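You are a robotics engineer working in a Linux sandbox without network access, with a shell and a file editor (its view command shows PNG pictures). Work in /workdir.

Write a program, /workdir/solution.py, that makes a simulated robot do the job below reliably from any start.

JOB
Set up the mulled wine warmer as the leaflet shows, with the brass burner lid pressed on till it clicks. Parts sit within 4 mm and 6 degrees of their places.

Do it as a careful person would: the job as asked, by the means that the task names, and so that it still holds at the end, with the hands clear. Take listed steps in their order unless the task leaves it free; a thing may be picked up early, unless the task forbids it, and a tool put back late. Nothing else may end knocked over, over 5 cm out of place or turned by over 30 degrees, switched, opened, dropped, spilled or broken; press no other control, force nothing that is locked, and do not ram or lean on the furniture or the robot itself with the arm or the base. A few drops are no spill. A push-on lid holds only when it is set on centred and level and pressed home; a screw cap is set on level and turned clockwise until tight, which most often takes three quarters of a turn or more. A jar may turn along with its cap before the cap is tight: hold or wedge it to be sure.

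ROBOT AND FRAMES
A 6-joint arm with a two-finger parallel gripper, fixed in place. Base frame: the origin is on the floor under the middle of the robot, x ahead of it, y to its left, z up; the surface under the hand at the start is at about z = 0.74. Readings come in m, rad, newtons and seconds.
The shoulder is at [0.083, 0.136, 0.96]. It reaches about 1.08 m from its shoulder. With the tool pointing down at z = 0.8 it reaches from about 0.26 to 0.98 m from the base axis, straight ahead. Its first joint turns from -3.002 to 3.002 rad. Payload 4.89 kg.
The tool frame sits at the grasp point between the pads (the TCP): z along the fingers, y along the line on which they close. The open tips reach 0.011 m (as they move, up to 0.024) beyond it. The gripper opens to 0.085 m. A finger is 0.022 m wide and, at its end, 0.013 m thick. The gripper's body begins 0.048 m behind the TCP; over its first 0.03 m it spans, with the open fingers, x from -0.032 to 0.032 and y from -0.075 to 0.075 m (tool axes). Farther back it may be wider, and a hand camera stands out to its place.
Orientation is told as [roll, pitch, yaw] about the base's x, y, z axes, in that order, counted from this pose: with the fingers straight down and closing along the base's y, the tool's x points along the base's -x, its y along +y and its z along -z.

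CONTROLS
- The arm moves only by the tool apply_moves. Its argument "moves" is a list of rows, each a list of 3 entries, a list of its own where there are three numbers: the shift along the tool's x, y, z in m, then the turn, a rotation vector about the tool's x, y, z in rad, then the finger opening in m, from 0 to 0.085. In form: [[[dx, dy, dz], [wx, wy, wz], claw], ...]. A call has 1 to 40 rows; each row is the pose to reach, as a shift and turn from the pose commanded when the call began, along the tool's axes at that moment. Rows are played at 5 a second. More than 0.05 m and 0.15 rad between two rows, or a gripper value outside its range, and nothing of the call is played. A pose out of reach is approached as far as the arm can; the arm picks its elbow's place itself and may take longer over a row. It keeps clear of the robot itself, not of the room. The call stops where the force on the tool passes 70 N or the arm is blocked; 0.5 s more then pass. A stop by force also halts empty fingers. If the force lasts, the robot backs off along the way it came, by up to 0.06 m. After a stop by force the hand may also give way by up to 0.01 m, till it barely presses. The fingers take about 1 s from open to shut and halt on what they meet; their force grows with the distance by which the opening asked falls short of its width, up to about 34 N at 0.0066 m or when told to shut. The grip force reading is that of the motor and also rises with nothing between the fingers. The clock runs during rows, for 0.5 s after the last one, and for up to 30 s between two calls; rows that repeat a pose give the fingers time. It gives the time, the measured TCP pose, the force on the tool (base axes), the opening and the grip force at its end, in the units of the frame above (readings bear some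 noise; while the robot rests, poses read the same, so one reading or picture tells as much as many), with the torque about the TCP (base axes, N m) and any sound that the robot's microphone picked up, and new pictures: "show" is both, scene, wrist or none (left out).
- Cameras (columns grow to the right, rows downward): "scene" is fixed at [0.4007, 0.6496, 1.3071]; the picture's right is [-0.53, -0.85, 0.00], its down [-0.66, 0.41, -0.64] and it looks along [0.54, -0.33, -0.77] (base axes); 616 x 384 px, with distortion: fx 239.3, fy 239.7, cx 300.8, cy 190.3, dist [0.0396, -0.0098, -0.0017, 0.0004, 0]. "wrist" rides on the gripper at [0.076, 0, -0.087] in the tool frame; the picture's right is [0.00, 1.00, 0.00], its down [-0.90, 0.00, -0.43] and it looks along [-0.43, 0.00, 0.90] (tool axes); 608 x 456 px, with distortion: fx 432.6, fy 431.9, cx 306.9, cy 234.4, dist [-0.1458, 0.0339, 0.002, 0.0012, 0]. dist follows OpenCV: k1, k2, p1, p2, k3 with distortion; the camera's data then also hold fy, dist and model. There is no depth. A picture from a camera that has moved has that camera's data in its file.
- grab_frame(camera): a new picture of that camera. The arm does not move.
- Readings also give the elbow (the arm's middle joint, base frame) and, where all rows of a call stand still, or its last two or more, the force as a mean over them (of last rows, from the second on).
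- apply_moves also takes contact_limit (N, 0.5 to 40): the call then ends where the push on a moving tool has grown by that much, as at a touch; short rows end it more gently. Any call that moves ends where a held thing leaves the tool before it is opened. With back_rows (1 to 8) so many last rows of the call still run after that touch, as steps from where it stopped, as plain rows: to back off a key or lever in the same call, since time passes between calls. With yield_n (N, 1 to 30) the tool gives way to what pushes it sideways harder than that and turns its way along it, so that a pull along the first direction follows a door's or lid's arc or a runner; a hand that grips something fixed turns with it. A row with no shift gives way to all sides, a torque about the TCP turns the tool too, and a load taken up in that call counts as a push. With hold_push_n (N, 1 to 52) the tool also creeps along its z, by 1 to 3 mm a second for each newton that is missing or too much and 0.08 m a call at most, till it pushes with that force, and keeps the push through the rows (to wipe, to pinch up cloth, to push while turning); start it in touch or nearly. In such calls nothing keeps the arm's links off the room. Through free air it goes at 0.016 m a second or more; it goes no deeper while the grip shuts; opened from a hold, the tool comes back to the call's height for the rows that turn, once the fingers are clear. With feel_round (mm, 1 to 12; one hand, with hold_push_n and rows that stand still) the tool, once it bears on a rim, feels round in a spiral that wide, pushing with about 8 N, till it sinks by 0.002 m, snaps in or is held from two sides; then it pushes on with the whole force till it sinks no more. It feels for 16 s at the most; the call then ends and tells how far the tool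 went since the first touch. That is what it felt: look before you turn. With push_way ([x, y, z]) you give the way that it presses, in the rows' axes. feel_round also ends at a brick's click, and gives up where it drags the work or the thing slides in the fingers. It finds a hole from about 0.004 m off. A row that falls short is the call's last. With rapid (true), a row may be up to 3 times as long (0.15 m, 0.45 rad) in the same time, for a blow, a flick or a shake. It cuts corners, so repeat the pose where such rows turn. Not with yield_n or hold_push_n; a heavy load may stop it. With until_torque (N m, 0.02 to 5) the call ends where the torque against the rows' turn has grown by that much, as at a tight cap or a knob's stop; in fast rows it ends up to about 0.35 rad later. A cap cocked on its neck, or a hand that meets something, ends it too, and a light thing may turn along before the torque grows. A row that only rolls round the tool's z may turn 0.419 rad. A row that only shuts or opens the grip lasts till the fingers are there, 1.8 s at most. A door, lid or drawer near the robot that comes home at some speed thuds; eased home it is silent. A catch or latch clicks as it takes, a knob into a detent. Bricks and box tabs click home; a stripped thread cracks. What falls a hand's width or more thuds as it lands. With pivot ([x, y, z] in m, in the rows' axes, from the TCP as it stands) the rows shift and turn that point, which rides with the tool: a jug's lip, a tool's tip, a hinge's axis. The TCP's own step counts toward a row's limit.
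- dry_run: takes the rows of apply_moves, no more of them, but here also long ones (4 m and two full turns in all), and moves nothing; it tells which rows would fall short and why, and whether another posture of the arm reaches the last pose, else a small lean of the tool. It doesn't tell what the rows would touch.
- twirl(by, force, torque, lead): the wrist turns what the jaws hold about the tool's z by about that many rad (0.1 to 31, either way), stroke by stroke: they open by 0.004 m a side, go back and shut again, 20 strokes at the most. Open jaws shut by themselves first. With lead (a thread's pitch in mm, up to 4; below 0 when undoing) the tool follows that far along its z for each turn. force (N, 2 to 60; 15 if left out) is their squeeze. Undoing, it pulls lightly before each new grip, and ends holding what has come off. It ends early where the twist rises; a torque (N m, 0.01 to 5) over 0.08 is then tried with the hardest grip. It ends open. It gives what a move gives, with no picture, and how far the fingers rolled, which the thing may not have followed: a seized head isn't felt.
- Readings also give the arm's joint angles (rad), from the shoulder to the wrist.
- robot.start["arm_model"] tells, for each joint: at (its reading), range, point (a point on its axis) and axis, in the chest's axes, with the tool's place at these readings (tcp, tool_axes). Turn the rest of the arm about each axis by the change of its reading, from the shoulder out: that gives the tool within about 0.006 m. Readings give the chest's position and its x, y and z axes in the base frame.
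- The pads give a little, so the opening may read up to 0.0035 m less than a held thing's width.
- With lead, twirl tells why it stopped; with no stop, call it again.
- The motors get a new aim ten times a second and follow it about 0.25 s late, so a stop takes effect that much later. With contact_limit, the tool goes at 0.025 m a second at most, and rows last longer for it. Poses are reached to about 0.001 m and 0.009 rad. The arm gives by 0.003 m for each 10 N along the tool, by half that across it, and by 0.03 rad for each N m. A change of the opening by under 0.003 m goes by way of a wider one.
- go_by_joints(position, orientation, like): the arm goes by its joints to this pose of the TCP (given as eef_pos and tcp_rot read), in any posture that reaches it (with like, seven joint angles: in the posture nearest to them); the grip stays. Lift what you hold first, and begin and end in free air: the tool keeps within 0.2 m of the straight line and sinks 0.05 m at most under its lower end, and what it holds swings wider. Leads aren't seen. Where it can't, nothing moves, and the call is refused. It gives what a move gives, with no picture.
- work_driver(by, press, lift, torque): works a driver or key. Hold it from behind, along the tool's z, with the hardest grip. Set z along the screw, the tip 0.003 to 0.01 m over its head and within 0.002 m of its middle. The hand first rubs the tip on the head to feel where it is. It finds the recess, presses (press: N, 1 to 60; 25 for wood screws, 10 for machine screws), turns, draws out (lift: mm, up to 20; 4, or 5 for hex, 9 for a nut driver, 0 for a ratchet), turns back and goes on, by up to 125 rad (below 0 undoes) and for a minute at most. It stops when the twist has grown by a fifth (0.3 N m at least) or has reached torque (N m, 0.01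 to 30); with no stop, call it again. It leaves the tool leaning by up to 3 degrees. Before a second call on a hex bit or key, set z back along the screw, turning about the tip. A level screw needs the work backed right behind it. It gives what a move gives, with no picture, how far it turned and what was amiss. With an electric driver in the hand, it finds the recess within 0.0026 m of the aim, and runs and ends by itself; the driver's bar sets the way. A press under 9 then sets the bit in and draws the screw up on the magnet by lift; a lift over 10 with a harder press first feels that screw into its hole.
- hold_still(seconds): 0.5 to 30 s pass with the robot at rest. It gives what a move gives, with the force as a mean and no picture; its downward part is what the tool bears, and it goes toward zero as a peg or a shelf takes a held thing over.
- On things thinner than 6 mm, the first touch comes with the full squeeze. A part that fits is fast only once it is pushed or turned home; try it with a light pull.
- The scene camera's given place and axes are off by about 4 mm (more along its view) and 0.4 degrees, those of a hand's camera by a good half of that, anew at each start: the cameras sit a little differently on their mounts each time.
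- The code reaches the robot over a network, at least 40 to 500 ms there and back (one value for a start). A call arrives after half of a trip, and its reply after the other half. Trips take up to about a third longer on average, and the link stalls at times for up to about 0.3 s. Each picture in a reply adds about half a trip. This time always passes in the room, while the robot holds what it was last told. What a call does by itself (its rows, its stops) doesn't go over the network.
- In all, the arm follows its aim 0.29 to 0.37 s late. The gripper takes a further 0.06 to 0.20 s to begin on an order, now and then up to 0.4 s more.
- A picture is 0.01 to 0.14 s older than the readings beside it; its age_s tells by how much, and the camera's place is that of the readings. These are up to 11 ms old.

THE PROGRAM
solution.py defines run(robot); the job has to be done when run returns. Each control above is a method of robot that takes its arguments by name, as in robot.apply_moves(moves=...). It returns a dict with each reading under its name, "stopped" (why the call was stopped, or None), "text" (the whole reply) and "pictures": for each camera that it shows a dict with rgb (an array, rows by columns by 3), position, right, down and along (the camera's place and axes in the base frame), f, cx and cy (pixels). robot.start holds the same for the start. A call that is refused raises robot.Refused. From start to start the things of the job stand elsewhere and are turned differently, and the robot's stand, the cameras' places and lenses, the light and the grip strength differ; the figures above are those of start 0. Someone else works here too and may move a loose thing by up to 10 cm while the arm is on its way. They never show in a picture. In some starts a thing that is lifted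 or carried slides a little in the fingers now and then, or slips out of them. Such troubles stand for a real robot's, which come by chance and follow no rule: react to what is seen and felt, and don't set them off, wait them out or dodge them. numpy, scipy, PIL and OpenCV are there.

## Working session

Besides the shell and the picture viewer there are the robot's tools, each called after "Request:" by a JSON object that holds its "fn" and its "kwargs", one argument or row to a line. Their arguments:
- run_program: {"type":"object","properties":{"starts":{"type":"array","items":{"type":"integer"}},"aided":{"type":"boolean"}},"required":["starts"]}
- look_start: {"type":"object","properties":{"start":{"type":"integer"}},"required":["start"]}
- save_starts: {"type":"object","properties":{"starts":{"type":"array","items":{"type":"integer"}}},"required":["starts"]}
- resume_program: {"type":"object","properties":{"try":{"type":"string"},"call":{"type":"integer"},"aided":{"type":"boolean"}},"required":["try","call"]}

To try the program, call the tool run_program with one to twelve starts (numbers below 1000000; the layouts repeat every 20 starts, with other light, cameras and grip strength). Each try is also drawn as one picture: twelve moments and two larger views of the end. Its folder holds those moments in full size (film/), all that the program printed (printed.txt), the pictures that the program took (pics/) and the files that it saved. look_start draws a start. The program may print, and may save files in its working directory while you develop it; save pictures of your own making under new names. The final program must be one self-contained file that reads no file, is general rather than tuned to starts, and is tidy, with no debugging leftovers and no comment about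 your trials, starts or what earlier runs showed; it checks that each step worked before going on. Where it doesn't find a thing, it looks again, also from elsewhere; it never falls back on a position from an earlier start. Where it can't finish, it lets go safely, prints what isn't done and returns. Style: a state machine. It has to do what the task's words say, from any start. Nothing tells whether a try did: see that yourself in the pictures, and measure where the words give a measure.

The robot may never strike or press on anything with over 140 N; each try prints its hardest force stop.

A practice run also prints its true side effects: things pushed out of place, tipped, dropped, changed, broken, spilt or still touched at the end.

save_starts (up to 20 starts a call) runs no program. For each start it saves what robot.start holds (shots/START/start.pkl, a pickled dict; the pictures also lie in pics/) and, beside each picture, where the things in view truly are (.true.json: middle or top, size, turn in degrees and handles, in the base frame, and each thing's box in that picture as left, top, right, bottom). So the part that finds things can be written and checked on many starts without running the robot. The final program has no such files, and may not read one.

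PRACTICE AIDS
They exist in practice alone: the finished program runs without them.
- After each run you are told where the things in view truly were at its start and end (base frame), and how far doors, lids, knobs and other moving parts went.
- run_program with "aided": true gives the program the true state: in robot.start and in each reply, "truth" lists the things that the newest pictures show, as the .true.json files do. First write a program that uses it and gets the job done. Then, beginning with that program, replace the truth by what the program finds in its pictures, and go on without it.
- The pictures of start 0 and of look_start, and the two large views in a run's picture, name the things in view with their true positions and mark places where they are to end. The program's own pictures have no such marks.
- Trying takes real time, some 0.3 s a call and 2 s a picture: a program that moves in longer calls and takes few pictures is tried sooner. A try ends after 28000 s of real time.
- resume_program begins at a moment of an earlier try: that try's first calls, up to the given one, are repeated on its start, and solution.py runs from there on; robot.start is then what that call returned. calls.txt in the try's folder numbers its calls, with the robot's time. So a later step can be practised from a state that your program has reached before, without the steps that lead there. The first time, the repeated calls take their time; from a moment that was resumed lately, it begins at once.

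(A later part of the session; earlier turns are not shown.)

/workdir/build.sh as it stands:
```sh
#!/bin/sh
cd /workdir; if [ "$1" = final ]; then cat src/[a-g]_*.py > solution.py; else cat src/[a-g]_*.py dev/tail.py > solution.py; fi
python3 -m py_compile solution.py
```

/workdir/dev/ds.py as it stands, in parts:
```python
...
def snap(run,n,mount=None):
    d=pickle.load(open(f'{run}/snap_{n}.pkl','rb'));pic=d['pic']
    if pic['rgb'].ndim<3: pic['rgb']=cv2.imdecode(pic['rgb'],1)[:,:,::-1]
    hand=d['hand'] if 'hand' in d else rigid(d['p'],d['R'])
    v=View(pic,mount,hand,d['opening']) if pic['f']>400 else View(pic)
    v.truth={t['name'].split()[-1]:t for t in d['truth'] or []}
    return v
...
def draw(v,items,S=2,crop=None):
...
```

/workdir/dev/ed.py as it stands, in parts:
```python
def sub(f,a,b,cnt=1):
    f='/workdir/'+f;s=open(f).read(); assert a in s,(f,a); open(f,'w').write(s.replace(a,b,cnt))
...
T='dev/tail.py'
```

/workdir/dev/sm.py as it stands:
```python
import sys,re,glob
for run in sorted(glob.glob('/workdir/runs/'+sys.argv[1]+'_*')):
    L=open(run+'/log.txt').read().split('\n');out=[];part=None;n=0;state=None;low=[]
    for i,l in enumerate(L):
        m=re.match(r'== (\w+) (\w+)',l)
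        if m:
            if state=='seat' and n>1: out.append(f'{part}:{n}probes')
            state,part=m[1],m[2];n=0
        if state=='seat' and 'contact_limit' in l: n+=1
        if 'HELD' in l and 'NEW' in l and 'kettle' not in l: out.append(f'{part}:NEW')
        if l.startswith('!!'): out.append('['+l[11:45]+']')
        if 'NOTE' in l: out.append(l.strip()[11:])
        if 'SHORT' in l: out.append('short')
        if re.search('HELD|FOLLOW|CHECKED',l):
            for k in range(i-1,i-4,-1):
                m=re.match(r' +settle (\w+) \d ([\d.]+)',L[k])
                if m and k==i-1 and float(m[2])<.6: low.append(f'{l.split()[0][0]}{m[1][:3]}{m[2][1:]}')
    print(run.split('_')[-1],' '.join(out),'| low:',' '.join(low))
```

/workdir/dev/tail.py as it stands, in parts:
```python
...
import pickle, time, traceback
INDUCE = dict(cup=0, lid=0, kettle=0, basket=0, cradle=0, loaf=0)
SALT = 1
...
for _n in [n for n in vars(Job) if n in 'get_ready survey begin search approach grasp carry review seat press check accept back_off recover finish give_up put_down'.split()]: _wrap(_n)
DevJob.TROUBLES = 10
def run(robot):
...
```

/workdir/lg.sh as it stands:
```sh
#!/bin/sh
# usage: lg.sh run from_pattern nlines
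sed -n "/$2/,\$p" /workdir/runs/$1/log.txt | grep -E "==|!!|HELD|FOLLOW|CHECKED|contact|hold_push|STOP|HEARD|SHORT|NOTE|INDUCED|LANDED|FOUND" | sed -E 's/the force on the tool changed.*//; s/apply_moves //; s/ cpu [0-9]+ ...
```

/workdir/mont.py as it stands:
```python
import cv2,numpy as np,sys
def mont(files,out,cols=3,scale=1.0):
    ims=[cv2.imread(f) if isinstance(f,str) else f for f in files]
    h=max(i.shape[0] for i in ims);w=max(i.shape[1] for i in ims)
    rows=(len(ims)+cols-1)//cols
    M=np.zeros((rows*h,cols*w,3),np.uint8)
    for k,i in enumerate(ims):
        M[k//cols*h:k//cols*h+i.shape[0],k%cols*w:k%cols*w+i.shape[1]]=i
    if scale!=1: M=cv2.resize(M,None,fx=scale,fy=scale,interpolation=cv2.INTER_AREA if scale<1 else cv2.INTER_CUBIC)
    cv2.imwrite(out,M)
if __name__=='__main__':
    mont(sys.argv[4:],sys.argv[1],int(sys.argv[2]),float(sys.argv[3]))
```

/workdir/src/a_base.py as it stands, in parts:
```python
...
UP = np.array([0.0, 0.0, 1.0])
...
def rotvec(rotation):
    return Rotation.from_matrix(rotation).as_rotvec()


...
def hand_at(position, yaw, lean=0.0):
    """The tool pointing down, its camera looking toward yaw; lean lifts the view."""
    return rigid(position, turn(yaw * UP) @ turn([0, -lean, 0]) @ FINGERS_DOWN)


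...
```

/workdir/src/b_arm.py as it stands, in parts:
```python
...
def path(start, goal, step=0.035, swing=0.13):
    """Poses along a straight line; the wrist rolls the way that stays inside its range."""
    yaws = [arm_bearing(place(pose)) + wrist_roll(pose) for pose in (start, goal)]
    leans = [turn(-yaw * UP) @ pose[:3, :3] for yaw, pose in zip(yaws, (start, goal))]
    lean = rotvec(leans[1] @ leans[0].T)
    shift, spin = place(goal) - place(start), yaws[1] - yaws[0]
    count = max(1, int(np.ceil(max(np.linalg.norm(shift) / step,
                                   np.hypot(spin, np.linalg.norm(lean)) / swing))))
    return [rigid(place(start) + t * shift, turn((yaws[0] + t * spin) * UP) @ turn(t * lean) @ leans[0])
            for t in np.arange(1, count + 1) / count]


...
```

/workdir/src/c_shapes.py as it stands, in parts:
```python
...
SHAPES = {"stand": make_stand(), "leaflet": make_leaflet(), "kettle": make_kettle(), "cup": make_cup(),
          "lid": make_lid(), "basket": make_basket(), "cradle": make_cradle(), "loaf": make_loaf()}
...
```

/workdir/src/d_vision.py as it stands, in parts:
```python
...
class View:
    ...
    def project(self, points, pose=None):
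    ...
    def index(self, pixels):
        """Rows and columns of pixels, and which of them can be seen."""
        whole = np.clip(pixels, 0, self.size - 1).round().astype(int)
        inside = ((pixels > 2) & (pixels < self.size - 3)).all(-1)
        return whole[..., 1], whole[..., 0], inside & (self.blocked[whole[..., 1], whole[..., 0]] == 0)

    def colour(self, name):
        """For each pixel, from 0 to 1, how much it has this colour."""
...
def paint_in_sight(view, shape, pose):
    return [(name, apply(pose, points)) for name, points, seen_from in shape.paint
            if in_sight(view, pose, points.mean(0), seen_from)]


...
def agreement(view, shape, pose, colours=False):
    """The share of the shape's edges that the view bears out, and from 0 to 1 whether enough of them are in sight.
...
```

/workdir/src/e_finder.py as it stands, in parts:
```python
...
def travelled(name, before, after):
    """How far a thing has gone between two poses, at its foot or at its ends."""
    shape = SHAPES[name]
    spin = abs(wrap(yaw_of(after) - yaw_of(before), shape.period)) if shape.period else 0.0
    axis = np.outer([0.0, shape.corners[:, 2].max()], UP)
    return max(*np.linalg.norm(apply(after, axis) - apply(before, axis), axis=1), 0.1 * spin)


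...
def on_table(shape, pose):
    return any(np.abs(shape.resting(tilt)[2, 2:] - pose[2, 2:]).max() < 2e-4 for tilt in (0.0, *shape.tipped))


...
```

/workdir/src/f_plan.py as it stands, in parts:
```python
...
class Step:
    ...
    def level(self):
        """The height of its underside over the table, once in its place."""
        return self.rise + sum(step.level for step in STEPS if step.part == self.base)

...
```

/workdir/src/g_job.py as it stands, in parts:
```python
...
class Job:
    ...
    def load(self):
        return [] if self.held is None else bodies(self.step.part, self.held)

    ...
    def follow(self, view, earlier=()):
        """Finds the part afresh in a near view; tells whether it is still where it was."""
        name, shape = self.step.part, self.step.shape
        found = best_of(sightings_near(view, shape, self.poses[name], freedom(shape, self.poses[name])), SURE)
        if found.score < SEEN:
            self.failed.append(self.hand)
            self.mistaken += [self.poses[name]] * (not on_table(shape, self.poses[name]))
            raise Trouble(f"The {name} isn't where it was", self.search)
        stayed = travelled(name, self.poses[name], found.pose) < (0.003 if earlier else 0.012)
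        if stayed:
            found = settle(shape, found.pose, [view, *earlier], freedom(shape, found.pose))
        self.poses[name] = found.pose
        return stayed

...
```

```bash
cd /workdir; python3 dev/sm.py 024; ./lg.sh 024_start51 "slipped" 70
```

```text
start40 [The kettle has moved] basket:NEW [The basket was set down for a new ] | low: Hcup.27 Hcup.30 Hcup.29 Hlid.29 Hlid.23 Hlid.33 Hbas.41 Hbas.40 Hbas.39 Hbas.34 Hbas.36 Hbas.32 Hbas.28 Hcra.47 Hcra.42 Hcra.42 Hloa.42 Hloa.47 Hloa.39
start41 [The lid has moved] [The lid has moved] [The lid slipped out of the fingers] basket:NEW | low: Hcup.37 Hcup.31 Hcup.34 Hlid.25 Hlid.38 Hlid.32 Hbas.32 Hbas.39 Hbas.38 Hcra.45 Hcra.39 Hcra.45 Hloa.37 Hloa.26 Hloa.42
start43 [The cradle has moved] [The cradle has moved] loaf:NEW loaf:NEW | low: Hcup.33 Hcup.34 Hcup.41 Hlid.21 Hlid.50 Hlid.43 Hbas.37 Hbas.32 Hbas.31 Hcra.43 Hcra.40 Hcra.38 Hloa.42 Hloa.30 Hloa.53
start47 cup:2probes lid:5probes cradle:7probes | low: Hcup.33 Hcup.34 Hcup.23 Hcup.35 Hlid.25 Hlid.20 Hlid.38 Hlid.33 Hlid.36 Hlid.33 Hlid.35 Hbas.38 Hbas.29 Hbas.26 Hcra.35 Hcra.28 Hcra.34 Hcra.28 Hcra.30 Hcra.31 Hcra.36 Hcra.31 Hcra.30 Hloa.35 Hloa.34 Hloa.33
start48  | low: Hcup.34 Hcup.32 Hcup.43 Hlid.32 Hlid.22 Hlid.37 Hbas.28 Hbas.32 Hbas.37 Hcra.35 Hcra.29 Hcra.32 Hloa.47 Hloa.38 Hloa.56
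start51 [The cup has moved] cup:NEW [The lid slipped out of the fingers] [The lid has moved] [The lid has moved] [The lid has moved] [The lid has moved] [The lid has moved] [The lid has moved] [The lid has moved] [The lid has moved] [The lid has moved] [The lid was set down for a new hol] | low: Hcup.30 Hcup.42 Hcup.40 Hlid.27 Hlid.29 Hlid.27
start52 [The basket slipped out of the fing] cradle:NEW cradle:2probes | low: Hcup.30 Hcup.32 Hcup.38 Hlid.24 Hlid.25 Hlid.31 Hket.49 Hket.55 Hbas.36 Hbas.28 Hbas.28 Hbas.30 Hcra.36 Hcra.38 Hcra.31 Hcra.37 Hloa.38 Hloa.34 Hloa.44
start55 [The lid isn't between the fingers] [The lid has moved] | low: Hcup.33 Hcup.21 Hcup.28 Hlid.32 Hlid.44 Hlid.34 Hbas.32 Hbas.36 Hbas.33 Hcra.44 Hcra.50 Hcra.47 Hloa.38 Hloa.42 Hloa.41
!! TROUBLE The lid slipped out of the fingers
== recover lid call 95
== search lid call 97
 LANDED lid [0.556, -0.359, 0.756] foot 0.738 tilt 11
 FOUND lid [ 556.3 -357.3 746.4] yaw 0.5 tilt 12 TRUE [0.556, -0.359] foot 0.738 yaw -51 tilt 11
== approach lid call 101
 FOLLOW lid True [ 557.1 -358.5 743.2] yaw -0.3 tilt 10.2 TRUE [0.556, -0.359] foot 0.738 yaw -51 tilt 11
 FOLLOW lid False [ 556. -357.6 746.2] yaw 2.5 tilt 11.1 TRUE [0.556, -0.359] foot 0.738 yaw -51 tilt 11
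!! TROUBLE The lid has moved
== approach lid call 105
 FOLLOW lid True [ 557.3 -358.7 743.5] yaw 3.1 tilt 9.9 TRUE [0.556, -0.359] foot 0.738 yaw -51 tilt 11
 FOLLOW lid False [ 556.2 -357.5 746.4] yaw 1.8 tilt 11 TRUE [0.556, -0.359] foot 0.738 yaw -51 tilt 11
!! TROUBLE The lid has moved
== approach lid call 109
 FOLLOW lid True [ 557. -358.3 742.9] yaw 7.8 tilt 10.2 TRUE [0.556, -0.359] foot 0.738 yaw -51 tilt 11
 FOLLOW lid False [ 555.9 -357.8 746.4] yaw 9.9 tilt 10.9 TRUE [0.556, -0.359] foot 0.738 yaw -51 tilt 11
!! TROUBLE The lid has moved
== approach lid call 113
 FOLLOW lid True [ 556.9 -358.6 742.5] yaw 10.6 tilt 9.8 TRUE [0.556, -0.359] foot 0.738 yaw -51 tilt 11
 FOLLOW lid False [ 556.4 -357.6 746.2] yaw 10.1 tilt 11.1 TRUE [0.556, -0.359] foot 0.738 yaw -51 tilt 11
!! TROUBLE The lid has moved
== approach lid call 117
 FOLLOW lid True [ 557. -358.6 742.8] yaw 7.3 tilt 9.9 TRUE [0.556, -0.359] foot 0.738 yaw -51 tilt 11
 FOLLOW lid False [ 555.9 -357.6 746.3] yaw 10.5 tilt 11.1 TRUE [0.556, -0.359] foot 0.738 yaw -51 tilt 11
!! TROUBLE The lid has moved
== approach lid call 121
 FOLLOW lid True [ 557. -358.4 743.2] yaw 10 tilt 9.9 TRUE [0.556, -0.359] foot 0.738 yaw -51 tilt 11
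 FOLLOW lid False [ 556.1 -357.8 746.8] yaw 10.7 tilt 11 TRUE [0.556, -0.359] foot 0.738 yaw -51 tilt 11
!! TROUBLE The lid has moved
== approach lid call 125
 FOLLOW lid True [ 557. -358.4 743. ] yaw 16.2 tilt 9.8 TRUE [0.556, -0.359] foot 0.738 yaw -51 tilt 11
 FOLLOW lid False [ 556.1 -357.7 746.1] yaw 16.9 tilt 11.1 TRUE [0.556, -0.359] foot 0.738 yaw -51 tilt 11
!! TROUBLE The lid has moved
== approach lid call 129
 FOLLOW lid True [ 557.2 -358.5 742.6] yaw 17.5 tilt 9.9 TRUE [0.556, -0.359] foot 0.738 yaw -51 tilt 11
 FOLLOW lid False [ 556. -357.7 746.3] yaw 21.2 tilt 11.1 TRUE [0.556, -0.359] foot 0.738 yaw -51 tilt 11
!! TROUBLE The lid has moved
== approach lid call 133
 FOLLOW lid True [ 556.6 -358.5 742.8] yaw 19.9 tilt 9.6 TRUE [0.556, -0.359] foot 0.738 yaw -51 tilt 11
 FOLLOW lid False [ 556.1 -357.7 746.3] yaw 17.1 tilt 11.2 TRUE [0.556, -0.359] foot 0.738 yaw -51 tilt 11
!! TROUBLE The lid has moved
== approach lid call 137
 FOLLOW lid True [ 557.1 -358.4 743.8] yaw 15.5 tilt 10 TRUE [0.556, -0.359] foot 0.738 yaw -51 tilt 11
 FOLLOW lid True [ 556.3 -357.9 745.6] yaw 20.2 tilt 10.9 TRUE [0.556, -0.359] foot 0.738 yaw -51 tilt 11
== grasp lid call 141
 #142 n=14 {'contact_limit': 5} t=329.4 p=[0.5558, -0.366, 0.7802] F=[0.3, 0.2, 0.6] op=0.0559 g=0.1 
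 HELD lid same [ 0.2 0.1 36.2] world [ 556.8 -366.5 790.4] yaw -58.9 tilt 11 TRUE [0.556, -0.368] foot 0.783 yaw -51 tilt 12
== put_down lid call 149
 HELD lid same [ 0.2 0.1 36.2] world [ 702.3 -398.4 780. ] yaw -60 tilt 0.1 TRUE [0.702, -0.397] foot 0.779 yaw -54 tilt 1
 #156 n=15 {'contact_limit': 3.5} t=351.9 p=[0.7001, -0.3969, 0.7763] F=[0.0, 0.4, 0.5] op=0.0316 g=6.6 STOP stopped in row 13: 
!! TROUBLE The lid was set down for a new hold
== give_up lid call 158
 #159 n=10 {'contact_limit': 10} t=363.8 p=[0.7017, -0.3978, 1.0495] F=[0.2, -0.1, 0.2] op=0.0453 g=0.1 
```

```bash
cd /workdir && grep -n -B8 -A6 "back_off" runs/024_start40/log.txt | cut -c1-220 | head -50; grep -n -B8 -A26 "== back_off" runs/024_start55/log.txt | cut -c1-220 | head -70
```

```text
368-      settle basket 1 0.63 [-28.5   0.2  70. ] yaw 0.1 tilt 154.3
369-   HELD basket same [-23.6  -0.   60.1] world [527.  149.2 831.5] yaw 46.1 tilt 0.5  TRUE [0.527, 0.149] foot 0.829 yaw 130.0 tilt 1
370-   #129 apply_moves n=2  t=299.9 p=[0.5298, 0.1526, 0.8924] r=[-0.01, 0.445, 0.801] F=[-0.4, -0.7, -0.8] op=0.0398 g=23.0    
371-   #130 apply_moves n=2  t=301.2 p=[0.5302, 0.1516, 0.8921] r=[0.003, 0.45, 0.806] F=[-0.1, -0.2, 0.1] op=0.0398 g=22.8    
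372-   #131 apply_moves n=16 {'contact_limit': 3.5} t=304.0 p=[0.5303, 0.1516, 0.8837] r=[0.002, 0.45, 0.806] F=[-0.5, -0.4, -0.8] op=0.0398 g=22.7  STOP stopped in row 10: the force on the tool changed by as much as was
373-== check basket call 131 cpu 65
374-   #132 apply_moves n=2  t=305.5 p=[0.5303, 0.1516, 0.8837] r=[0.002, 0.45, 0.806] F=[0.01, -0.22, 0.37] op=0.054 g=0.1    
375-   #133 apply_moves n=5  t=307.4 p=[0.5309, 0.1519, 0.9536] r=[0.002, 0.449, 0.806] F=[-0.3, -0.4, -0.3] op=0.054 g=0.2    
376:== back_off basket call 133 cpu 65
377-   #134 apply_moves n=7 {'contact_limit': 15} t=311.5 p=[0.55, 0.1716, 1.0127] r=[0.002, 0.45, 0.807] F=[-0.9, 0.1, 0.9] op=0.0848 g=0.0    
378-== approach basket call 134 cpu 65
379-   #135 apply_moves n=10  t=316.7 p=[0.5273, 0.1484, 1.0712] r=[0.002, -0.002, 0.534] F=[-0.04, 0.1, 0.05] op=0.0848 g=0.0    
380-   #136 look
381-      settle basket 1 0.96 [526.8 148.7 818. ] yaw 44.2 tilt 0.4
382-      settle basket 1 0.96 [526.8 148.7 818.1] yaw 43.5 tilt 0.4
54-      settle cup 1 0.63 [ 772.1 -219.8  740. ] yaw 1.2 tilt 0.0
55-      settle cup 1 0.60 [ 772.1 -219.8  740. ] yaw 3.4 tilt 0.0
56-   #20 apply_moves n=14  t=63.0 p=[0.4747, 0.0759, 1.1603] r=[0.002, -0.402, 1.031] F=[-0.12, 0.13, -0.13] op=0.0851 g=0.1    
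57-   #21 look
58-   #22 apply_moves n=12  t=66.8 p=[0.4743, 0.0759, 1.1598] r=[0.0, -0.4, 1.906] F=[-0.02, -0.1, 0.26] op=0.0851 g=0.0    
59-   #23 look
60-      settle cup 1 0.19 [-34.9 253.9 740. ] yaw 0.2 tilt 0.0
61-      settle cup 1 0.14 [-53.  272.1 740. ] yaw -0.4 tilt 0.0
62:== back_off cup call 23 cpu 25
63-   #24 apply_moves n=6 {'contact_limit': 15} t=71.5 p=[0.4834, 0.0523, 1.22] r=[0.0, -0.4, 1.906] F=[0.3, 0.2, -0.3] op=0.0851 g=0.1    
64-== survey cup call 24 cpu 25
65-      settle stand 1 0.98 [478.3  82.7 740. ] yaw -83.1 tilt 0.0
66-      settle stand 1 0.98 [478.3  82.7 740. ] yaw -83.1 tilt 0.0
67-   #26 apply_moves n=11  t=75.6 p=[0.4771, 0.0821, 1.1588] r=[-0.002, -0.222, 1.394] F=[-0.6, 0.3, 0.0] op=0.0851 g=0.0    
68-   #27 look
69-   #28 apply_moves n=13  t=79.4 p=[0.4782, 0.0826, 1.1599] r=[0.0, -0.225, 0.52] F=[-0.05, -0.09, 0.23] op=0.0851 g=0.2    
70-   #29 look
71-   #30 apply_moves n=13  t=83.2 p=[0.4783, 0.0828, 1.1597] r=[0.002, -0.218, -0.352] F=[-0.15, -0.04, 0.05] op=0.0851 g=0.0    
72-   #31 look
73-   #32 apply_moves n=13  t=87.0 p=[0.4782, 0.0823, 1.1602] r=[0.002, -0.218, -1.227] F=[0.41, 0.16, -0.35] op=0.0851 g=0.0    
74-   #33 look
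75-   #34 apply_moves n=12  t=90.5 p=[0.4783, 0.0828, 1.16] r=[0.002, -0.22, -2.094] F=[-0.14, -0.17, -0.08] op=0.0851 g=0.1    
76-   #35 look
77-      settle stand 1 0.08 [661.2 360.  740. ] yaw -57.8 tilt 0.0
78-      settle stand 1 0.41 [473.7  81.9 740. ] yaw -83.2 tilt 0.0
79-      settle stand 1 0.41 [473.7  81.9 740. ] yaw -83.2 tilt 0.0
80-      settle stand 1 0.91 [474.3  76.3 740. ] yaw -83.2 tilt 0.0
81-      settle stand 1 0.91 [474.3  76.3 740. ] yaw -83.2 tilt 0.0
82-      settle leaflet 1 0.03 [702.1 301.3 740. ] yaw 28.4 tilt 0.0
83-      settle leaflet 1 0.04 [460.4  42.8 740. ] yaw 98.8 tilt 0.0
84-      settle leaflet 1 0.00 [455.   87.7 740. ] yaw 0.2 tilt 0.0
85-      settle leaflet 1 0.00 [615.7 327.3 740. ] yaw -47.9 tilt 0.0
86-      settle leaflet 1 0.00 [507.6  59.  740. ] yaw 112.8 tilt 0.0
87-      settle leaflet 1 0.09 [451.    0.8 740. ] yaw -92.8 tilt 0.0
88-      settle leaflet 1 0.00 [445.4 114.  740. ] yaw -66.0 tilt 0.0
--
235-      settle lid 2 0.97 [ 456.9 -118.9  740. ] yaw -4.1 tilt 0.0
236-   FOLLOW lid True [ 456.9 -118.9  740. ] yaw -4.1 tilt 0.0  TRUE [0.457, -0.119] foot 0.74 yaw -125.0 tilt 0
237-== grasp lid call 73 cpu 68
238-   #74 apply_moves n=14 {'contact_limit': 5} t=205.2 p=[0.4566, -0.1178, 0.7751] r=[0.002, 0.003, -0.597] F=[-0.8, 1.0, 0.1] op=0.0552 g=0.2    
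239-   #75 apply_moves n=2  t=206.7 p=[0.457, -0.1189, 0.7761] r=[0.001, 0.003, -0.592] F=[1.0, 0.1, 0.3] op=0.0552 g=0.0    
240-   #76 look
241-      settle lid 1 0.10 [ 458.1 -119.   740. ] yaw -15.9 tilt 0.0
242-!! TROUBLE The lid isn't between the fingers
243:== back_off lid call 76 cpu 68
244-   #77 apply_moves n=6 {'contact_limit': 15} t=210.7 p=[0.4561, -0.1192, 0.8402] r=[0.002, 0.003, -0.588] F=[0.3, 0.0, -0.1] op=0.0552 g=0.0    
245-== approach lid call 77 cpu 68
246-   #78 apply_moves n=11  t=214.1 p=[0.4566, -0.1184, 0.9659] r=[0.002, 0.0, -0.597] F=[-0.21, 0.15, 0.15] op=0.0852 g=0.1    
247-   #79 look
248-      settle lid 1 0.00 [ 456.9 -118.9  740. ] yaw -4.1 tilt 0.0
249-      settle lid 1 0.00 [ 436.9 -138.9  740. ] yaw -4.1 tilt 0.0
250-      settle lid 1 0.99 [ 469.6 -205.   740. ] yaw -1.4 tilt 0.0
251-      settle lid 1 0.99 [ 469.6 -205.   740. ] yaw -2.0 tilt 0.0
252-   FOLLOW lid False [ 469.6 -205.   740. ] yaw -2.0 tilt 0.0  TRUE [0.469, -0.205] foot 0.74 yaw -123.0 tilt 0
253-!! TROUBLE The lid has moved
254-== approach lid call 79 cpu 69
255-   #80 apply_moves n=8  t=218.2 p=[0.4692, -0.2043, 0.965] r=[0.002, 0.005, -0.827] F=[0.5, -0.15, 0.05] op=0.0852 g=0.1    
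256-   #81 look
257-      settle lid 1 0.99 [ 469.6 -204.9  740. ] yaw -1.3 tilt 0.0
258-      settle lid 1 0.99 [ 469.6 -204.9  740. ] yaw -0.2 tilt 0.0
259-   FOLLOW lid True [ 469.6 -204.9  740. ] yaw -0.2 tilt 0.0  TRUE [0.469, -0.205] foot 0.74 yaw -123.0 tilt 0
260-   #82 apply_moves n=5  t=220.4 p=[0.4699, -0.2051, 0.8388] r=[0.002, 0.005, -0.827] F=[0.1, 0.1, 1.1] op=0.0551 g=0.0    
261-   #83 look
262-      settle lid 1 0.99 [ 469. -205.  740.] yaw -1.0 tilt 0.0
263-      settle lid 2 0.97 [ 469.2 -205.   740. ] yaw -0.5 tilt 0.0
264-   FOLLOW lid True [ 469.2 -205.   740. ] yaw -0.5 tilt 0.0  TRUE [0.469, -0.205] foot 0.74 yaw -123.0 tilt 0
265-== grasp lid call 83 cpu 70
266-   #84 apply_moves n=15 {'contact_limit': 5} t=224.7 p=[0.4683, -0.2048, 0.7749] r=[0.002, 0.005, -0.827] F=[-0.9, -0.6, 0.2] op=0.0551 g=0.1    
267-   #85 apply_moves n=2  t=225.9 p=[0.4689, -0.2042, 0.7757] r=[0.0, 0.0, -0.82] F=[-0.3, 0.7, 0.4] op=0.0551 g=0.0    
268-   #86 apply_moves n=2  t=227.2 p=[0.4692, -0.2054, 0.7767] r=[0.0, 0.0, -0.82] F=[-0.5, 0.3, 0.0] op=0.0551 g=0.0    
```

```bash
cd /workdir && cat dev/ed.py; sed -n 20,60p runs/024_start55/log.txt | cut -c1-150; ./lg.sh 024_start47 "== seat cup" 75 | grep -v FOLLOW
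```

```text
def sub(f,a,b,cnt=1):
    f='/workdir/'+f;s=open(f).read(); assert a in s,(f,a); open(f,'w').write(s.replace(a,b,cnt))
def between(f,a,b,new):
    f='/workdir/'+f;s=open(f).read(); i=s.index(a); j=s.index(b,i) if b else len(s); open(f,'w').write(s[:i]+new+s[j:])
A,B,C,D,E_,F,G=['src/'+n+'.py' for n in 'a_base b_arm c_shapes d_vision e_finder f_plan g_job'.split()]
T='dev/tail.py'
      settle leaflet 1 0.00 [615.8 329.2 740. ] yaw -51.2 tilt 0.0
      settle leaflet 1 0.01 [507.4   7.5 740. ] yaw 179.6 tilt 0.0
      settle leaflet 1 0.00 [478.7 114.2 740. ] yaw 8.7 tilt 0.0
      settle leaflet 1 0.04 [683.2 335.6 740. ] yaw 43.0 tilt 0.0
      settle leaflet 1 0.00 [482.1  56.6 740. ] yaw 155.8 tilt 0.0
      settle leaflet 1 0.09 [451.2  -1.9 740. ] yaw -92.7 tilt 0.0
      settle leaflet 1 0.00 [443.6 117.5 740. ] yaw -66.4 tilt 0.0
      settle leaflet 1 0.19 [652.2 341.3 740. ] yaw -1.0 tilt 0.0
      settle leaflet 1 0.00 [253.3  97.3 740. ] yaw 155.9 tilt 0.0
      settle leaflet 1 0.50 [ 855.6 -102.6  740. ] yaw -90.7 tilt 0.0
      settle leaflet 5 0.80 [ 855.9 -101.7  740. ] yaw -90.9 tilt 0.0
      settle kettle 1 0.77 [622.2 311.9 740. ] yaw -11.6 tilt 0.0
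      settle kettle 5 0.82 [622.5 312.1 740. ] yaw -11.6 tilt 0.0
      settle cup 1 0.67 [ 771.2 -219.7  740. ] yaw -0.2 tilt 0.0
      settle cup 5 0.63 [ 770.  -219.7  740. ] yaw 0.0 tilt 0.0
      settle cup 1 0.62 [ 770.9 -219.4  740. ] yaw -0.9 tilt 0.0
      settle cup 5 0.61 [ 769.7 -219.7  740. ] yaw -0.3 tilt 0.0
      settle cup 1 0.10 [ 166.4 -177.7  740. ] yaw -0.3 tilt 0.0
      settle cup 1 0.07 [512.4  11.8 740. ] yaw 0.4 tilt 0.0
   #12 apply_moves n=18  t=45.0 p=[0.6852, -0.1345, 1.0794] r=[0.0, 0.0, -0.785] F=[-0.1, -0.3, 0.0] op=0.0851 g=0.0    
   #13 look
      settle cup 1 0.72 [ 768.3 -217.1  740. ] yaw -6.3 tilt 0.0
      settle cup 1 0.70 [ 768.3 -217.2  740. ] yaw -8.3 tilt 0.0
   #14 apply_moves n=17  t=50.0 p=[0.4745, 0.0762, 1.1605] r=[0.0, -0.401, -1.585] F=[-0.25, 0.2, -0.24] op=0.0851 g=0.1    
   #15 look
      settle cup 1 0.55 [ 771.8 -220.5  740. ] yaw 1.2 tilt 0.0
      settle cup 1 0.57 [ 771.8 -220.5  740. ] yaw 2.4 tilt 0.0
      settle cup 1 0.07 [ 166.5 -173.4  740. ] yaw 0.2 tilt 0.0
   #16 apply_moves n=13  t=54.4 p=[0.4744, 0.0757, 1.1604] r=[0.0, -0.398, -0.712] F=[0.06, 0.12, -0.17] op=0.0851 g=0.1    
   #17 look
      settle cup 1 0.56 [ 772.1 -220.4  740. ] yaw 1.2 tilt 0.0
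      settle cup 1 0.56 [ 772.1 -220.4  740. ] yaw 2.1 tilt 0.0
   #18 apply_moves n=14  t=58.8 p=[0.4785, 0.0759, 1.1598] r=[0.002, -0.401, 0.155] F=[-0.04, 0.21, 0.15] op=0.0851 g=0.0    
   #19 look
      settle cup 1 0.63 [ 772.1 -219.8  740. ] yaw 1.2 tilt 0.0
      settle cup 1 0.60 [ 772.1 -219.8  740. ] yaw 3.4 tilt 0.0
   #20 apply_moves n=14  t=63.0 p=[0.4747, 0.0759, 1.1603] r=[0.002, -0.402, 1.031] F=[-0.12, 0.13, -0.13] op=0.0851 g=0.1    
   #21 look
   #22 apply_moves n=12  t=66.8 p=[0.4743, 0.0759, 1.1598] r=[0.0, -0.4, 1.906] F=[-0.02, -0.1, 0.26] op=0.0851 g=0.0    
   #23 look
      settle cup 1 0.19 [-34.9 253.9 740. ] yaw 0.2 tilt 0.0
== seat cup call 31
 HELD cup same [-0.1 0. 34.8] world [ 600.2 -242.6 764. ] yaw -64.7 tilt 0.2 TRUE [0.6, -0.242] foot 0.764 yaw -61 tilt 0
 #41 n=16 {'contact_limit': 3.5} t=100.9 p=[0.601, -0.2425, 0.7918] F=[0.7, -0.5, -0.7] op=0.0481 g=35.2 STOP stopped in row 7: 
 HELD cup same [-0.1 0. 34.8] world [ 601.9 -243.1 760.7] yaw -65.1 tilt 0.1 TRUE [0.602, -0.243] foot 0.761 yaw -62 tilt 0
 #47 n=16 {'contact_limit': 3.5} t=109.8 p=[0.6007, -0.2435, 0.7848] F=[0.5, 0.6, -0.3] op=0.0481 g=34.6 STOP stopped in row 13: 
== check cup call 47
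== accept cup call 51
 CHECKED cup [ 601.5 -242.8 750. ] yaw -62.5 tilt 0 TRUE [0.601, -0.243] foot 0.75 yaw -61 tilt 0
== begin lid call 51
== approach lid call 53
== grasp lid call 57
 #58 n=15 {'contact_limit': 5} t=131.6 p=[0.2638, -0.4638, 0.7748] F=[1.2, -0.6, 0.4] op=0.0559 g=0 
 HELD lid same [-0.3 0. 35.6] world [ 263.1 -462.4 785.5] yaw -77.5 tilt 0.3 TRUE [0.263, -0.463] foot 0.785 yaw 56 tilt 0
== carry lid call 63
 HELD lid same [-0.3 0. 35.6] world [ 560.3 -242. 847.3] yaw -64.8 tilt 0.1 TRUE [0.561, -0.242] foot 0.847 yaw 68 tilt 0
== seat lid call 65
 HELD lid same [-0.3 0. 35.6] world [ 600.5 -242.6 792.2] yaw -64.8 tilt 0.1 TRUE [0.601, -0.243] foot 0.792 yaw 68 tilt 0
 #73 n=16 {'contact_limit': 3.5} t=158.3 p=[0.6023, -0.2429, 0.8193] F=[-0.6, -0.7, 0.0] op=0.0312 g=34.3 STOP stopped in row 8: 
 HELD lid same [-0.3 0. 35.6] world [ 602.6 -243.3 788.7] yaw -64.8 tilt 0.1 TRUE [0.603, -0.244] foot 0.788 yaw 69 tilt 1
 #77 n=16 {'contact_limit': 3.5} t=163.6 p=[0.6025, -0.244, 0.8195] F=[-0.2, -0.8, 0.2] op=0.0312 g=34.7 STOP stopped in row 7: 
 HELD lid same [-0.3 0. 35.6] world [ 602.7 -243.5 789.1] yaw -64.8 tilt 0.1 TRUE [0.603, -0.244] foot 0.788 yaw 69 tilt 1
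 #82 n=16 {'contact_limit': 3.5} t=170.2 p=[0.5997, -0.2408, 0.8202] F=[0.0, 0.0, 0.3] op=0.0312 g=34.5 STOP stopped in row 7: 
 HELD lid same [-0.3 0. 35.6] world [ 600. -241.2 788.4] yaw -64.8 tilt 0.1 TRUE [0.6, -0.242] foot 0.788 yaw 69 tilt 1
 #90 n=16 {'contact_limit': 3.5} t=180.2 p=[0.6033, -0.2429, 0.8199] F=[-0.6, 0.3, 0.3] op=0.0312 g=34.7 STOP stopped in row 8: 
 HELD lid same [-0.3 0. 35.6] world [ 602.9 -243.4 788.8] yaw -64.8 tilt 0.3 TRUE [0.603, -0.244] foot 0.788 yaw 69 tilt 1
 #97 n=16 {'contact_limit': 3.5} t=189.7 p=[0.5998, -0.2429, 0.8154] F=[0.4, 0.8, 1.0] op=0.0312 g=34.1 STOP stopped in row 12: 
== press lid call 97
 #98 n=15 {'hold_push_n': 45} t=193.5 p=[0.6007, -0.2432, 0.8114] F=[-7.35, 3.72, 38.24] op=0.0306 g=35.4 HEARD snap 
== check lid call 102
== accept lid call 106
 CHECKED lid [ 601.7 -242.4 778. ] yaw -64.5 tilt 0 TRUE [0.6, -0.243] foot 0.778 yaw 70 tilt 0
== begin kettle call 106
== approach kettle call 108
== grasp kettle call 112
 #113 n=14 {'contact_limit': 5} t=219.7 p=[0.8687, -0.079, 0.8143] F=[-0.6, -1.1, 0.3] op=0.0291 g=0.1 
 HELD kettle NEW [ 0.3 -56.4 75.2] world [ 845.5 -131.9 783.2] yaw -67 tilt 0.9 TRUE [0.846, -0.133] foot 0.78 yaw 113 tilt 1
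== carry kettle call 118
 HELD kettle NEW [ 0.7 -55.9 75.9] world [ 482.2 -283. 950.3] yaw -109.7 tilt 0.4 TRUE [0.482, -0.284] foot 0.95 yaw 70 tilt 1
== seat kettle call 120
 HELD kettle NEW [ 0.9 -55.8 76. ] world [ 601.1 -242.6 845.1] yaw -109.6 tilt 0.1 TRUE [0.601, -0.243] foot 0.844 yaw 70 tilt 1
 #127 n=30 {'contact_limit': 6.0} t=250.1 p=[0.6521, -0.2194, 0.8874] F=[0.1, -0.9, -3.3] op=0.0052 g=35.1 STOP stopped in row 29: 
== check kettle call 127
== accept kettle call 131
 CHECKED kettle [ 600.6 -242.6 813. ] yaw -109.6 tilt 0 TRUE [0.6, -0.243] foot 0.813 yaw 70 tilt 0
== begin basket call 131
== approach basket call 133
== grasp basket call 137
 #138 n=15 {'contact_limit': 5} t=271.4 p=[0.503, -0.61, 0.8065] F=[0.3, 0.1, -0.4] op=0.0639 g=0 
 HELD basket same [-0.3 0.1 64.2] world [ 504.9 -610.2 785.2] yaw -60.7 tilt 0 TRUE [0.505, -0.61] foot 0.785 yaw -162 tilt 0
== carry basket call 146
 HELD basket same [-0.3 0.1 64.2] world [ 599.8 -243.1 849.6] yaw -57.5 tilt 0.5 TRUE [0.6, -0.243] foot 0.849 yaw -159 tilt 1
== seat basket call 148
 HELD basket same [-0.3 0.1 64.2] world [ 600.7 -243.3 832.9] yaw -57.5 tilt 0.5 TRUE [0.601, -0.243] foot 0.833 yaw -159 tilt 1
 #155 n=16 {'contact_limit': 3.5} t=302.7 p=[0.6002, -0.2431, 0.8815] F=[-0.1, 0.1, 0.1] op=0.0393 g=34.1 STOP stopped in row 12: 
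== check basket call 155
== accept basket call 159
 CHECKED basket [ 601.7 -243.4 817. ] yaw -51.7 tilt 0 TRUE [0.601, -0.244] foot 0.817 yaw -159 tilt 0
== begin cradle call 159
== approach cradle call 161
== grasp cradle call 165
 #166 n=14 {'contact_limit': 5} t=322.6 p=[0.6049, -0.5068, 0.7652] F=[0.0, 0.2, -0.4] op=0.0795 g=0.1 
 HELD cradle same [ 0.4 -0. 25.1] world [ 602.8 -508.5 784.7] yaw 11.7 tilt 0 TRUE [0.602, -0.509] foot 0.785 yaw -168 tilt 0
== carry cradle call 171
 HELD cradle same [ 0.4 -0. 25.1] world [ 640.6 -281.7 933.7] yaw -109.3 tilt 0.3 TRUE [0.641, -0.281] foot 0.933 yaw 71 tilt 0
== seat cradle call 173
 HELD cradle same [ 0.4 -0. 25.1] world [ 600.4 -242.3 918.3] yaw -109.8 tilt 0.1 TRUE [0.601, -0.241] foot 0.918 yaw 70 tilt 0
 #180 n=25 {'contact_limit': 3.5} t=351.5 p=[0.6005, -0.2432, 0.9219] F=[-0.4, 0.7, -1.6] op=0.0548 g=35.3 STOP stopped in row 17: 
```

```bash
cd /workdir && cat dev/ds.py; cat dev/v5.py; ls runs/024_start55 | head -30 | tr '\n' ' '
```

```text
import sys,pickle,glob,time; sys.path.insert(0,'/workdir')
from mont import mont
for f in ('a_base','b_arm','c_shapes','d_vision','e_finder','f_plan','g_job'): exec(compile(open(f'/workdir/src/{f}.py').read(),f,'exec'))
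def snap(run,n,mount=None):
    d=pickle.load(open(f'{run}/snap_{n}.pkl','rb'));pic=d['pic']
    if pic['rgb'].ndim<3: pic['rgb']=cv2.imdecode(pic['rgb'],1)[:,:,::-1]
    hand=d['hand'] if 'hand' in d else rigid(d['p'],d['R'])
    v=View(pic,mount,hand,d['opening']) if pic['f']>400 else View(pic)
    v.truth={t['name'].split()[-1]:t for t in d['truth'] or []}
    return v
def tpose(n,t):
    p=level(np.array([*t['centre'][:2],t['foot_top_z'][0]]),np.radians(t['yaw']))
    if n=='leaflet': p=p@rigid([.134,-.0965,0])
    return p
def truth(run):
    T={}
    for f in glob.glob(run+'/snap_*.pkl'):
        for t in pickle.load(open(f,'rb'))['truth']:
            if 'leaflet' in t['name'] and t['size'][0]!=.42: continue
            T[t['name'].split()[-1]]=t
    return {n:tpose(n,t) for n,t in T.items() if n in SHAPES}
def draw(v,items,S=2,crop=None):
    im=v.rgb[:,:,::-1].copy();e=cv2.morphologyEx(v.blocked,cv2.MORPH_GRADIENT,np.ones((2,2),np.uint8))>0;im[e]=(0,255,255)
    im=cv2.resize(im,None,fx=S,fy=S,interpolation=cv2.INTER_CUBIC);al=[]
    for sh,p in items:
        _,px,nm,c=trace(v,sh,p);s=v.index(px)[2]
        if not s.any(): continue
        px,nm,c=px[s],nm[s],c[s];o,f=v.nearest_edges(px,nm,2,c);al.append(px)
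        for q,g in zip((px+.5)*S-.5,f&(abs(o)<1)): cv2.circle(im,(int(q[0]*16),int(q[1]*16)),int(9*S**.7),(0,200,0) if g else (255,0,255),-1,cv2.LINE_AA,4)
    if crop and al:
        u=np.vstack(al);lo=np.maximum((u.min(0)-crop)*S,0).astype(int);hi=((u.max(0)+crop)*S).astype(int);im=im[lo[1]:hi[1],lo[0]:hi[0]]
    return im
RUNS=[r for r in sorted(glob.glob('/workdir/runs/00[89]_*')) if not r.endswith('25')]
from ds import *
ims=[]
for a in sys.argv[1:]:
    run,n=a.split(':');run='/workdir/runs/'+run;n=n.zfill(3)
    d=pickle.load(open(f'{run}/snap_{n}.pkl','rb'));v=snap(run,n,d['mount']);st=STEPS[len(d['built'])]
    w=v.past(bodies(st.part,v.hand@d['held'])) if d['held'] is not None else v
    im=draw(w,[(SHAPES[st.base],d['poses'][st.base])],1);print(a,agreement(w,SHAPES[st.base],d['poses'][st.base]));ims.append(im)
mont(ims,'/workdir/pics/a.png',2)
calls.txt film film.png log.txt pics printed.txt snap_003.pkl snap_005.pkl snap_007.pkl snap_009.pkl snap_011.pkl snap_013.pkl snap_015.pkl snap_017.pkl snap_019.pkl snap_021.pkl snap_023.pkl snap_027.pkl snap_029.pkl snap_031.pkl snap_033.pkl snap_035.pkl snap_037.pkl snap_039.pkl snap_041.pkl snap_043.pkl snap_045.pkl snap_047.pkl snap_051.pkl snap_054.pkl 
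```

```bash
cd /workdir/dev && cat > u1.py <<'E'
from ds import *
run='/workdir/runs/024_start55'
d=pickle.load(open(f'{run}/snap_013.pkl','rb'));v=snap(run,'013',d['mount'])
p=level([.7683,-.2171,.74])
print(d['mount'],agreement(v,SHAPES['cup'],p),agreement(v,SHAPES['cup'],p,True))
mont([draw(v,[(SHAPES['cup'],p)],1),draw(v,[(SHAPES['cup'],p)],5,20)],'/workdir/pics/a.png',2)
for name,pts in paint_in_sight(v,SHAPES['cup'],p):
    r,c,s=v.index(v.project(pts));print(name,v.colour(name)[r,c],v.rgb[r,c])
E
python3 u1.py
```

```text
[ 2.49250415e-03 -1.14348672e-03  8.13453907e-04 -3.76943578e-04
  2.62102765e-03  8.17546988e-05] (np.float32(0.7111879), np.float32(1.0)) (np.float32(0.7111879), np.float32(1.0))
blue [1. 1. 1. 1. 1. 1. 1. 1.] [[ 79 174 246]
 [ 74 172 244]
 [ 68 169 241]
 [ 64 167 239]
 [ 69 169 241]
 [ 80 175 246]
 [ 83 177 247]
 [ 82 176 248]]
```

View /workdir/pics/a.png

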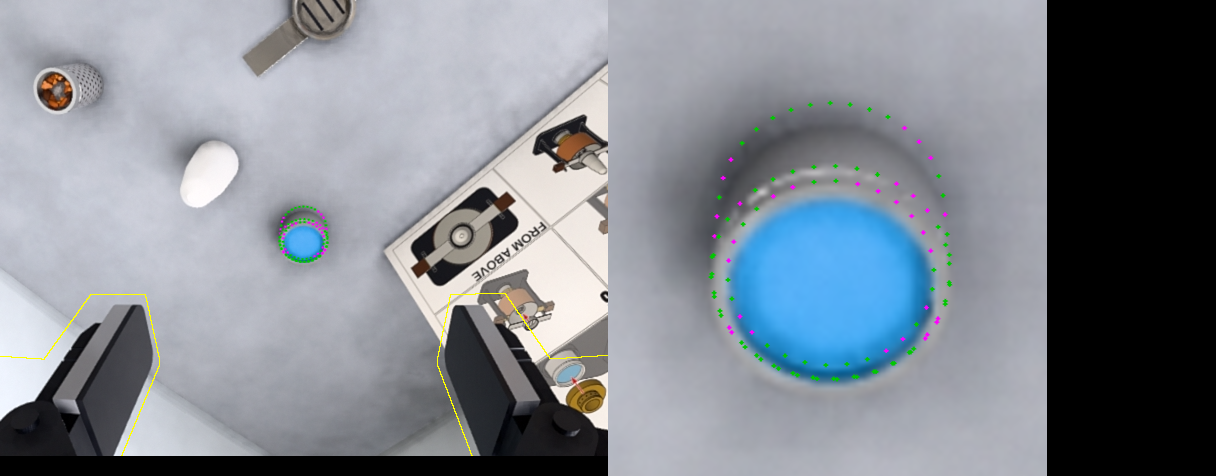

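```bash
cd /workdir && cat > /tmp/e.py <<'E'
exec(open('/workdir/dev/ed.py').read())
sub(B,'''    count = max(1, int(np.ceil(max(np.linalg.norm(shift) / step,
                                   np.hypot(spin, np.linalg.norm(lean)) / swing))))''',
'''    count = max(1, int(np.ceil(max(np.linalg.norm(shift) / step, np.linalg.norm(spin * UP + lean) / swing))))''')
sub(G,'''        stayed = travelled(name, self.poses[name], found.pose) < (0.003 if earlier else 0.012)
''','''        slack = 0.012 if not earlier else 0.003 if on_table(shape, found.pose) else 0.007
        stayed = travelled(name, self.poses[name], found.pose) < slack
''')
sub(T,'INDUCE = dict(cup=0, lid=0, kettle=0, basket=0, cradle=0, loaf=0)','INDUCE = dict(cup=1, lid=1, kettle=1, basket=1, cradle=1, loaf=1)')
sub(T,'DevJob.TROUBLES = 10','DevJob.TROUBLES = 8')
E
python3 /tmp/e.py && ./build.sh && cd dev && cat > u2.py <<'E'
from ds import *
rng=np.random.default_rng(0);w=0
for i in range(3000):
    a,b=[hand_at([rng.uniform(.3,.8),rng.uniform(-.6,.6),1.],rng.uniform(-3,3),rng.uniform(-1.1,1.1)) for _ in range(2)]
    P=[a]+path(a,b,.045,.145)
    w=max(w,max(np.linalg.norm(rotvec(p[:3,:3].T@q[:3,:3])) for p,q in zip(P,P[1:])))
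    assert np.abs(P[-1]-b).max()<1e-6
print(w)
E
python3 u2.py
```

```text
0.14498684449280633
```

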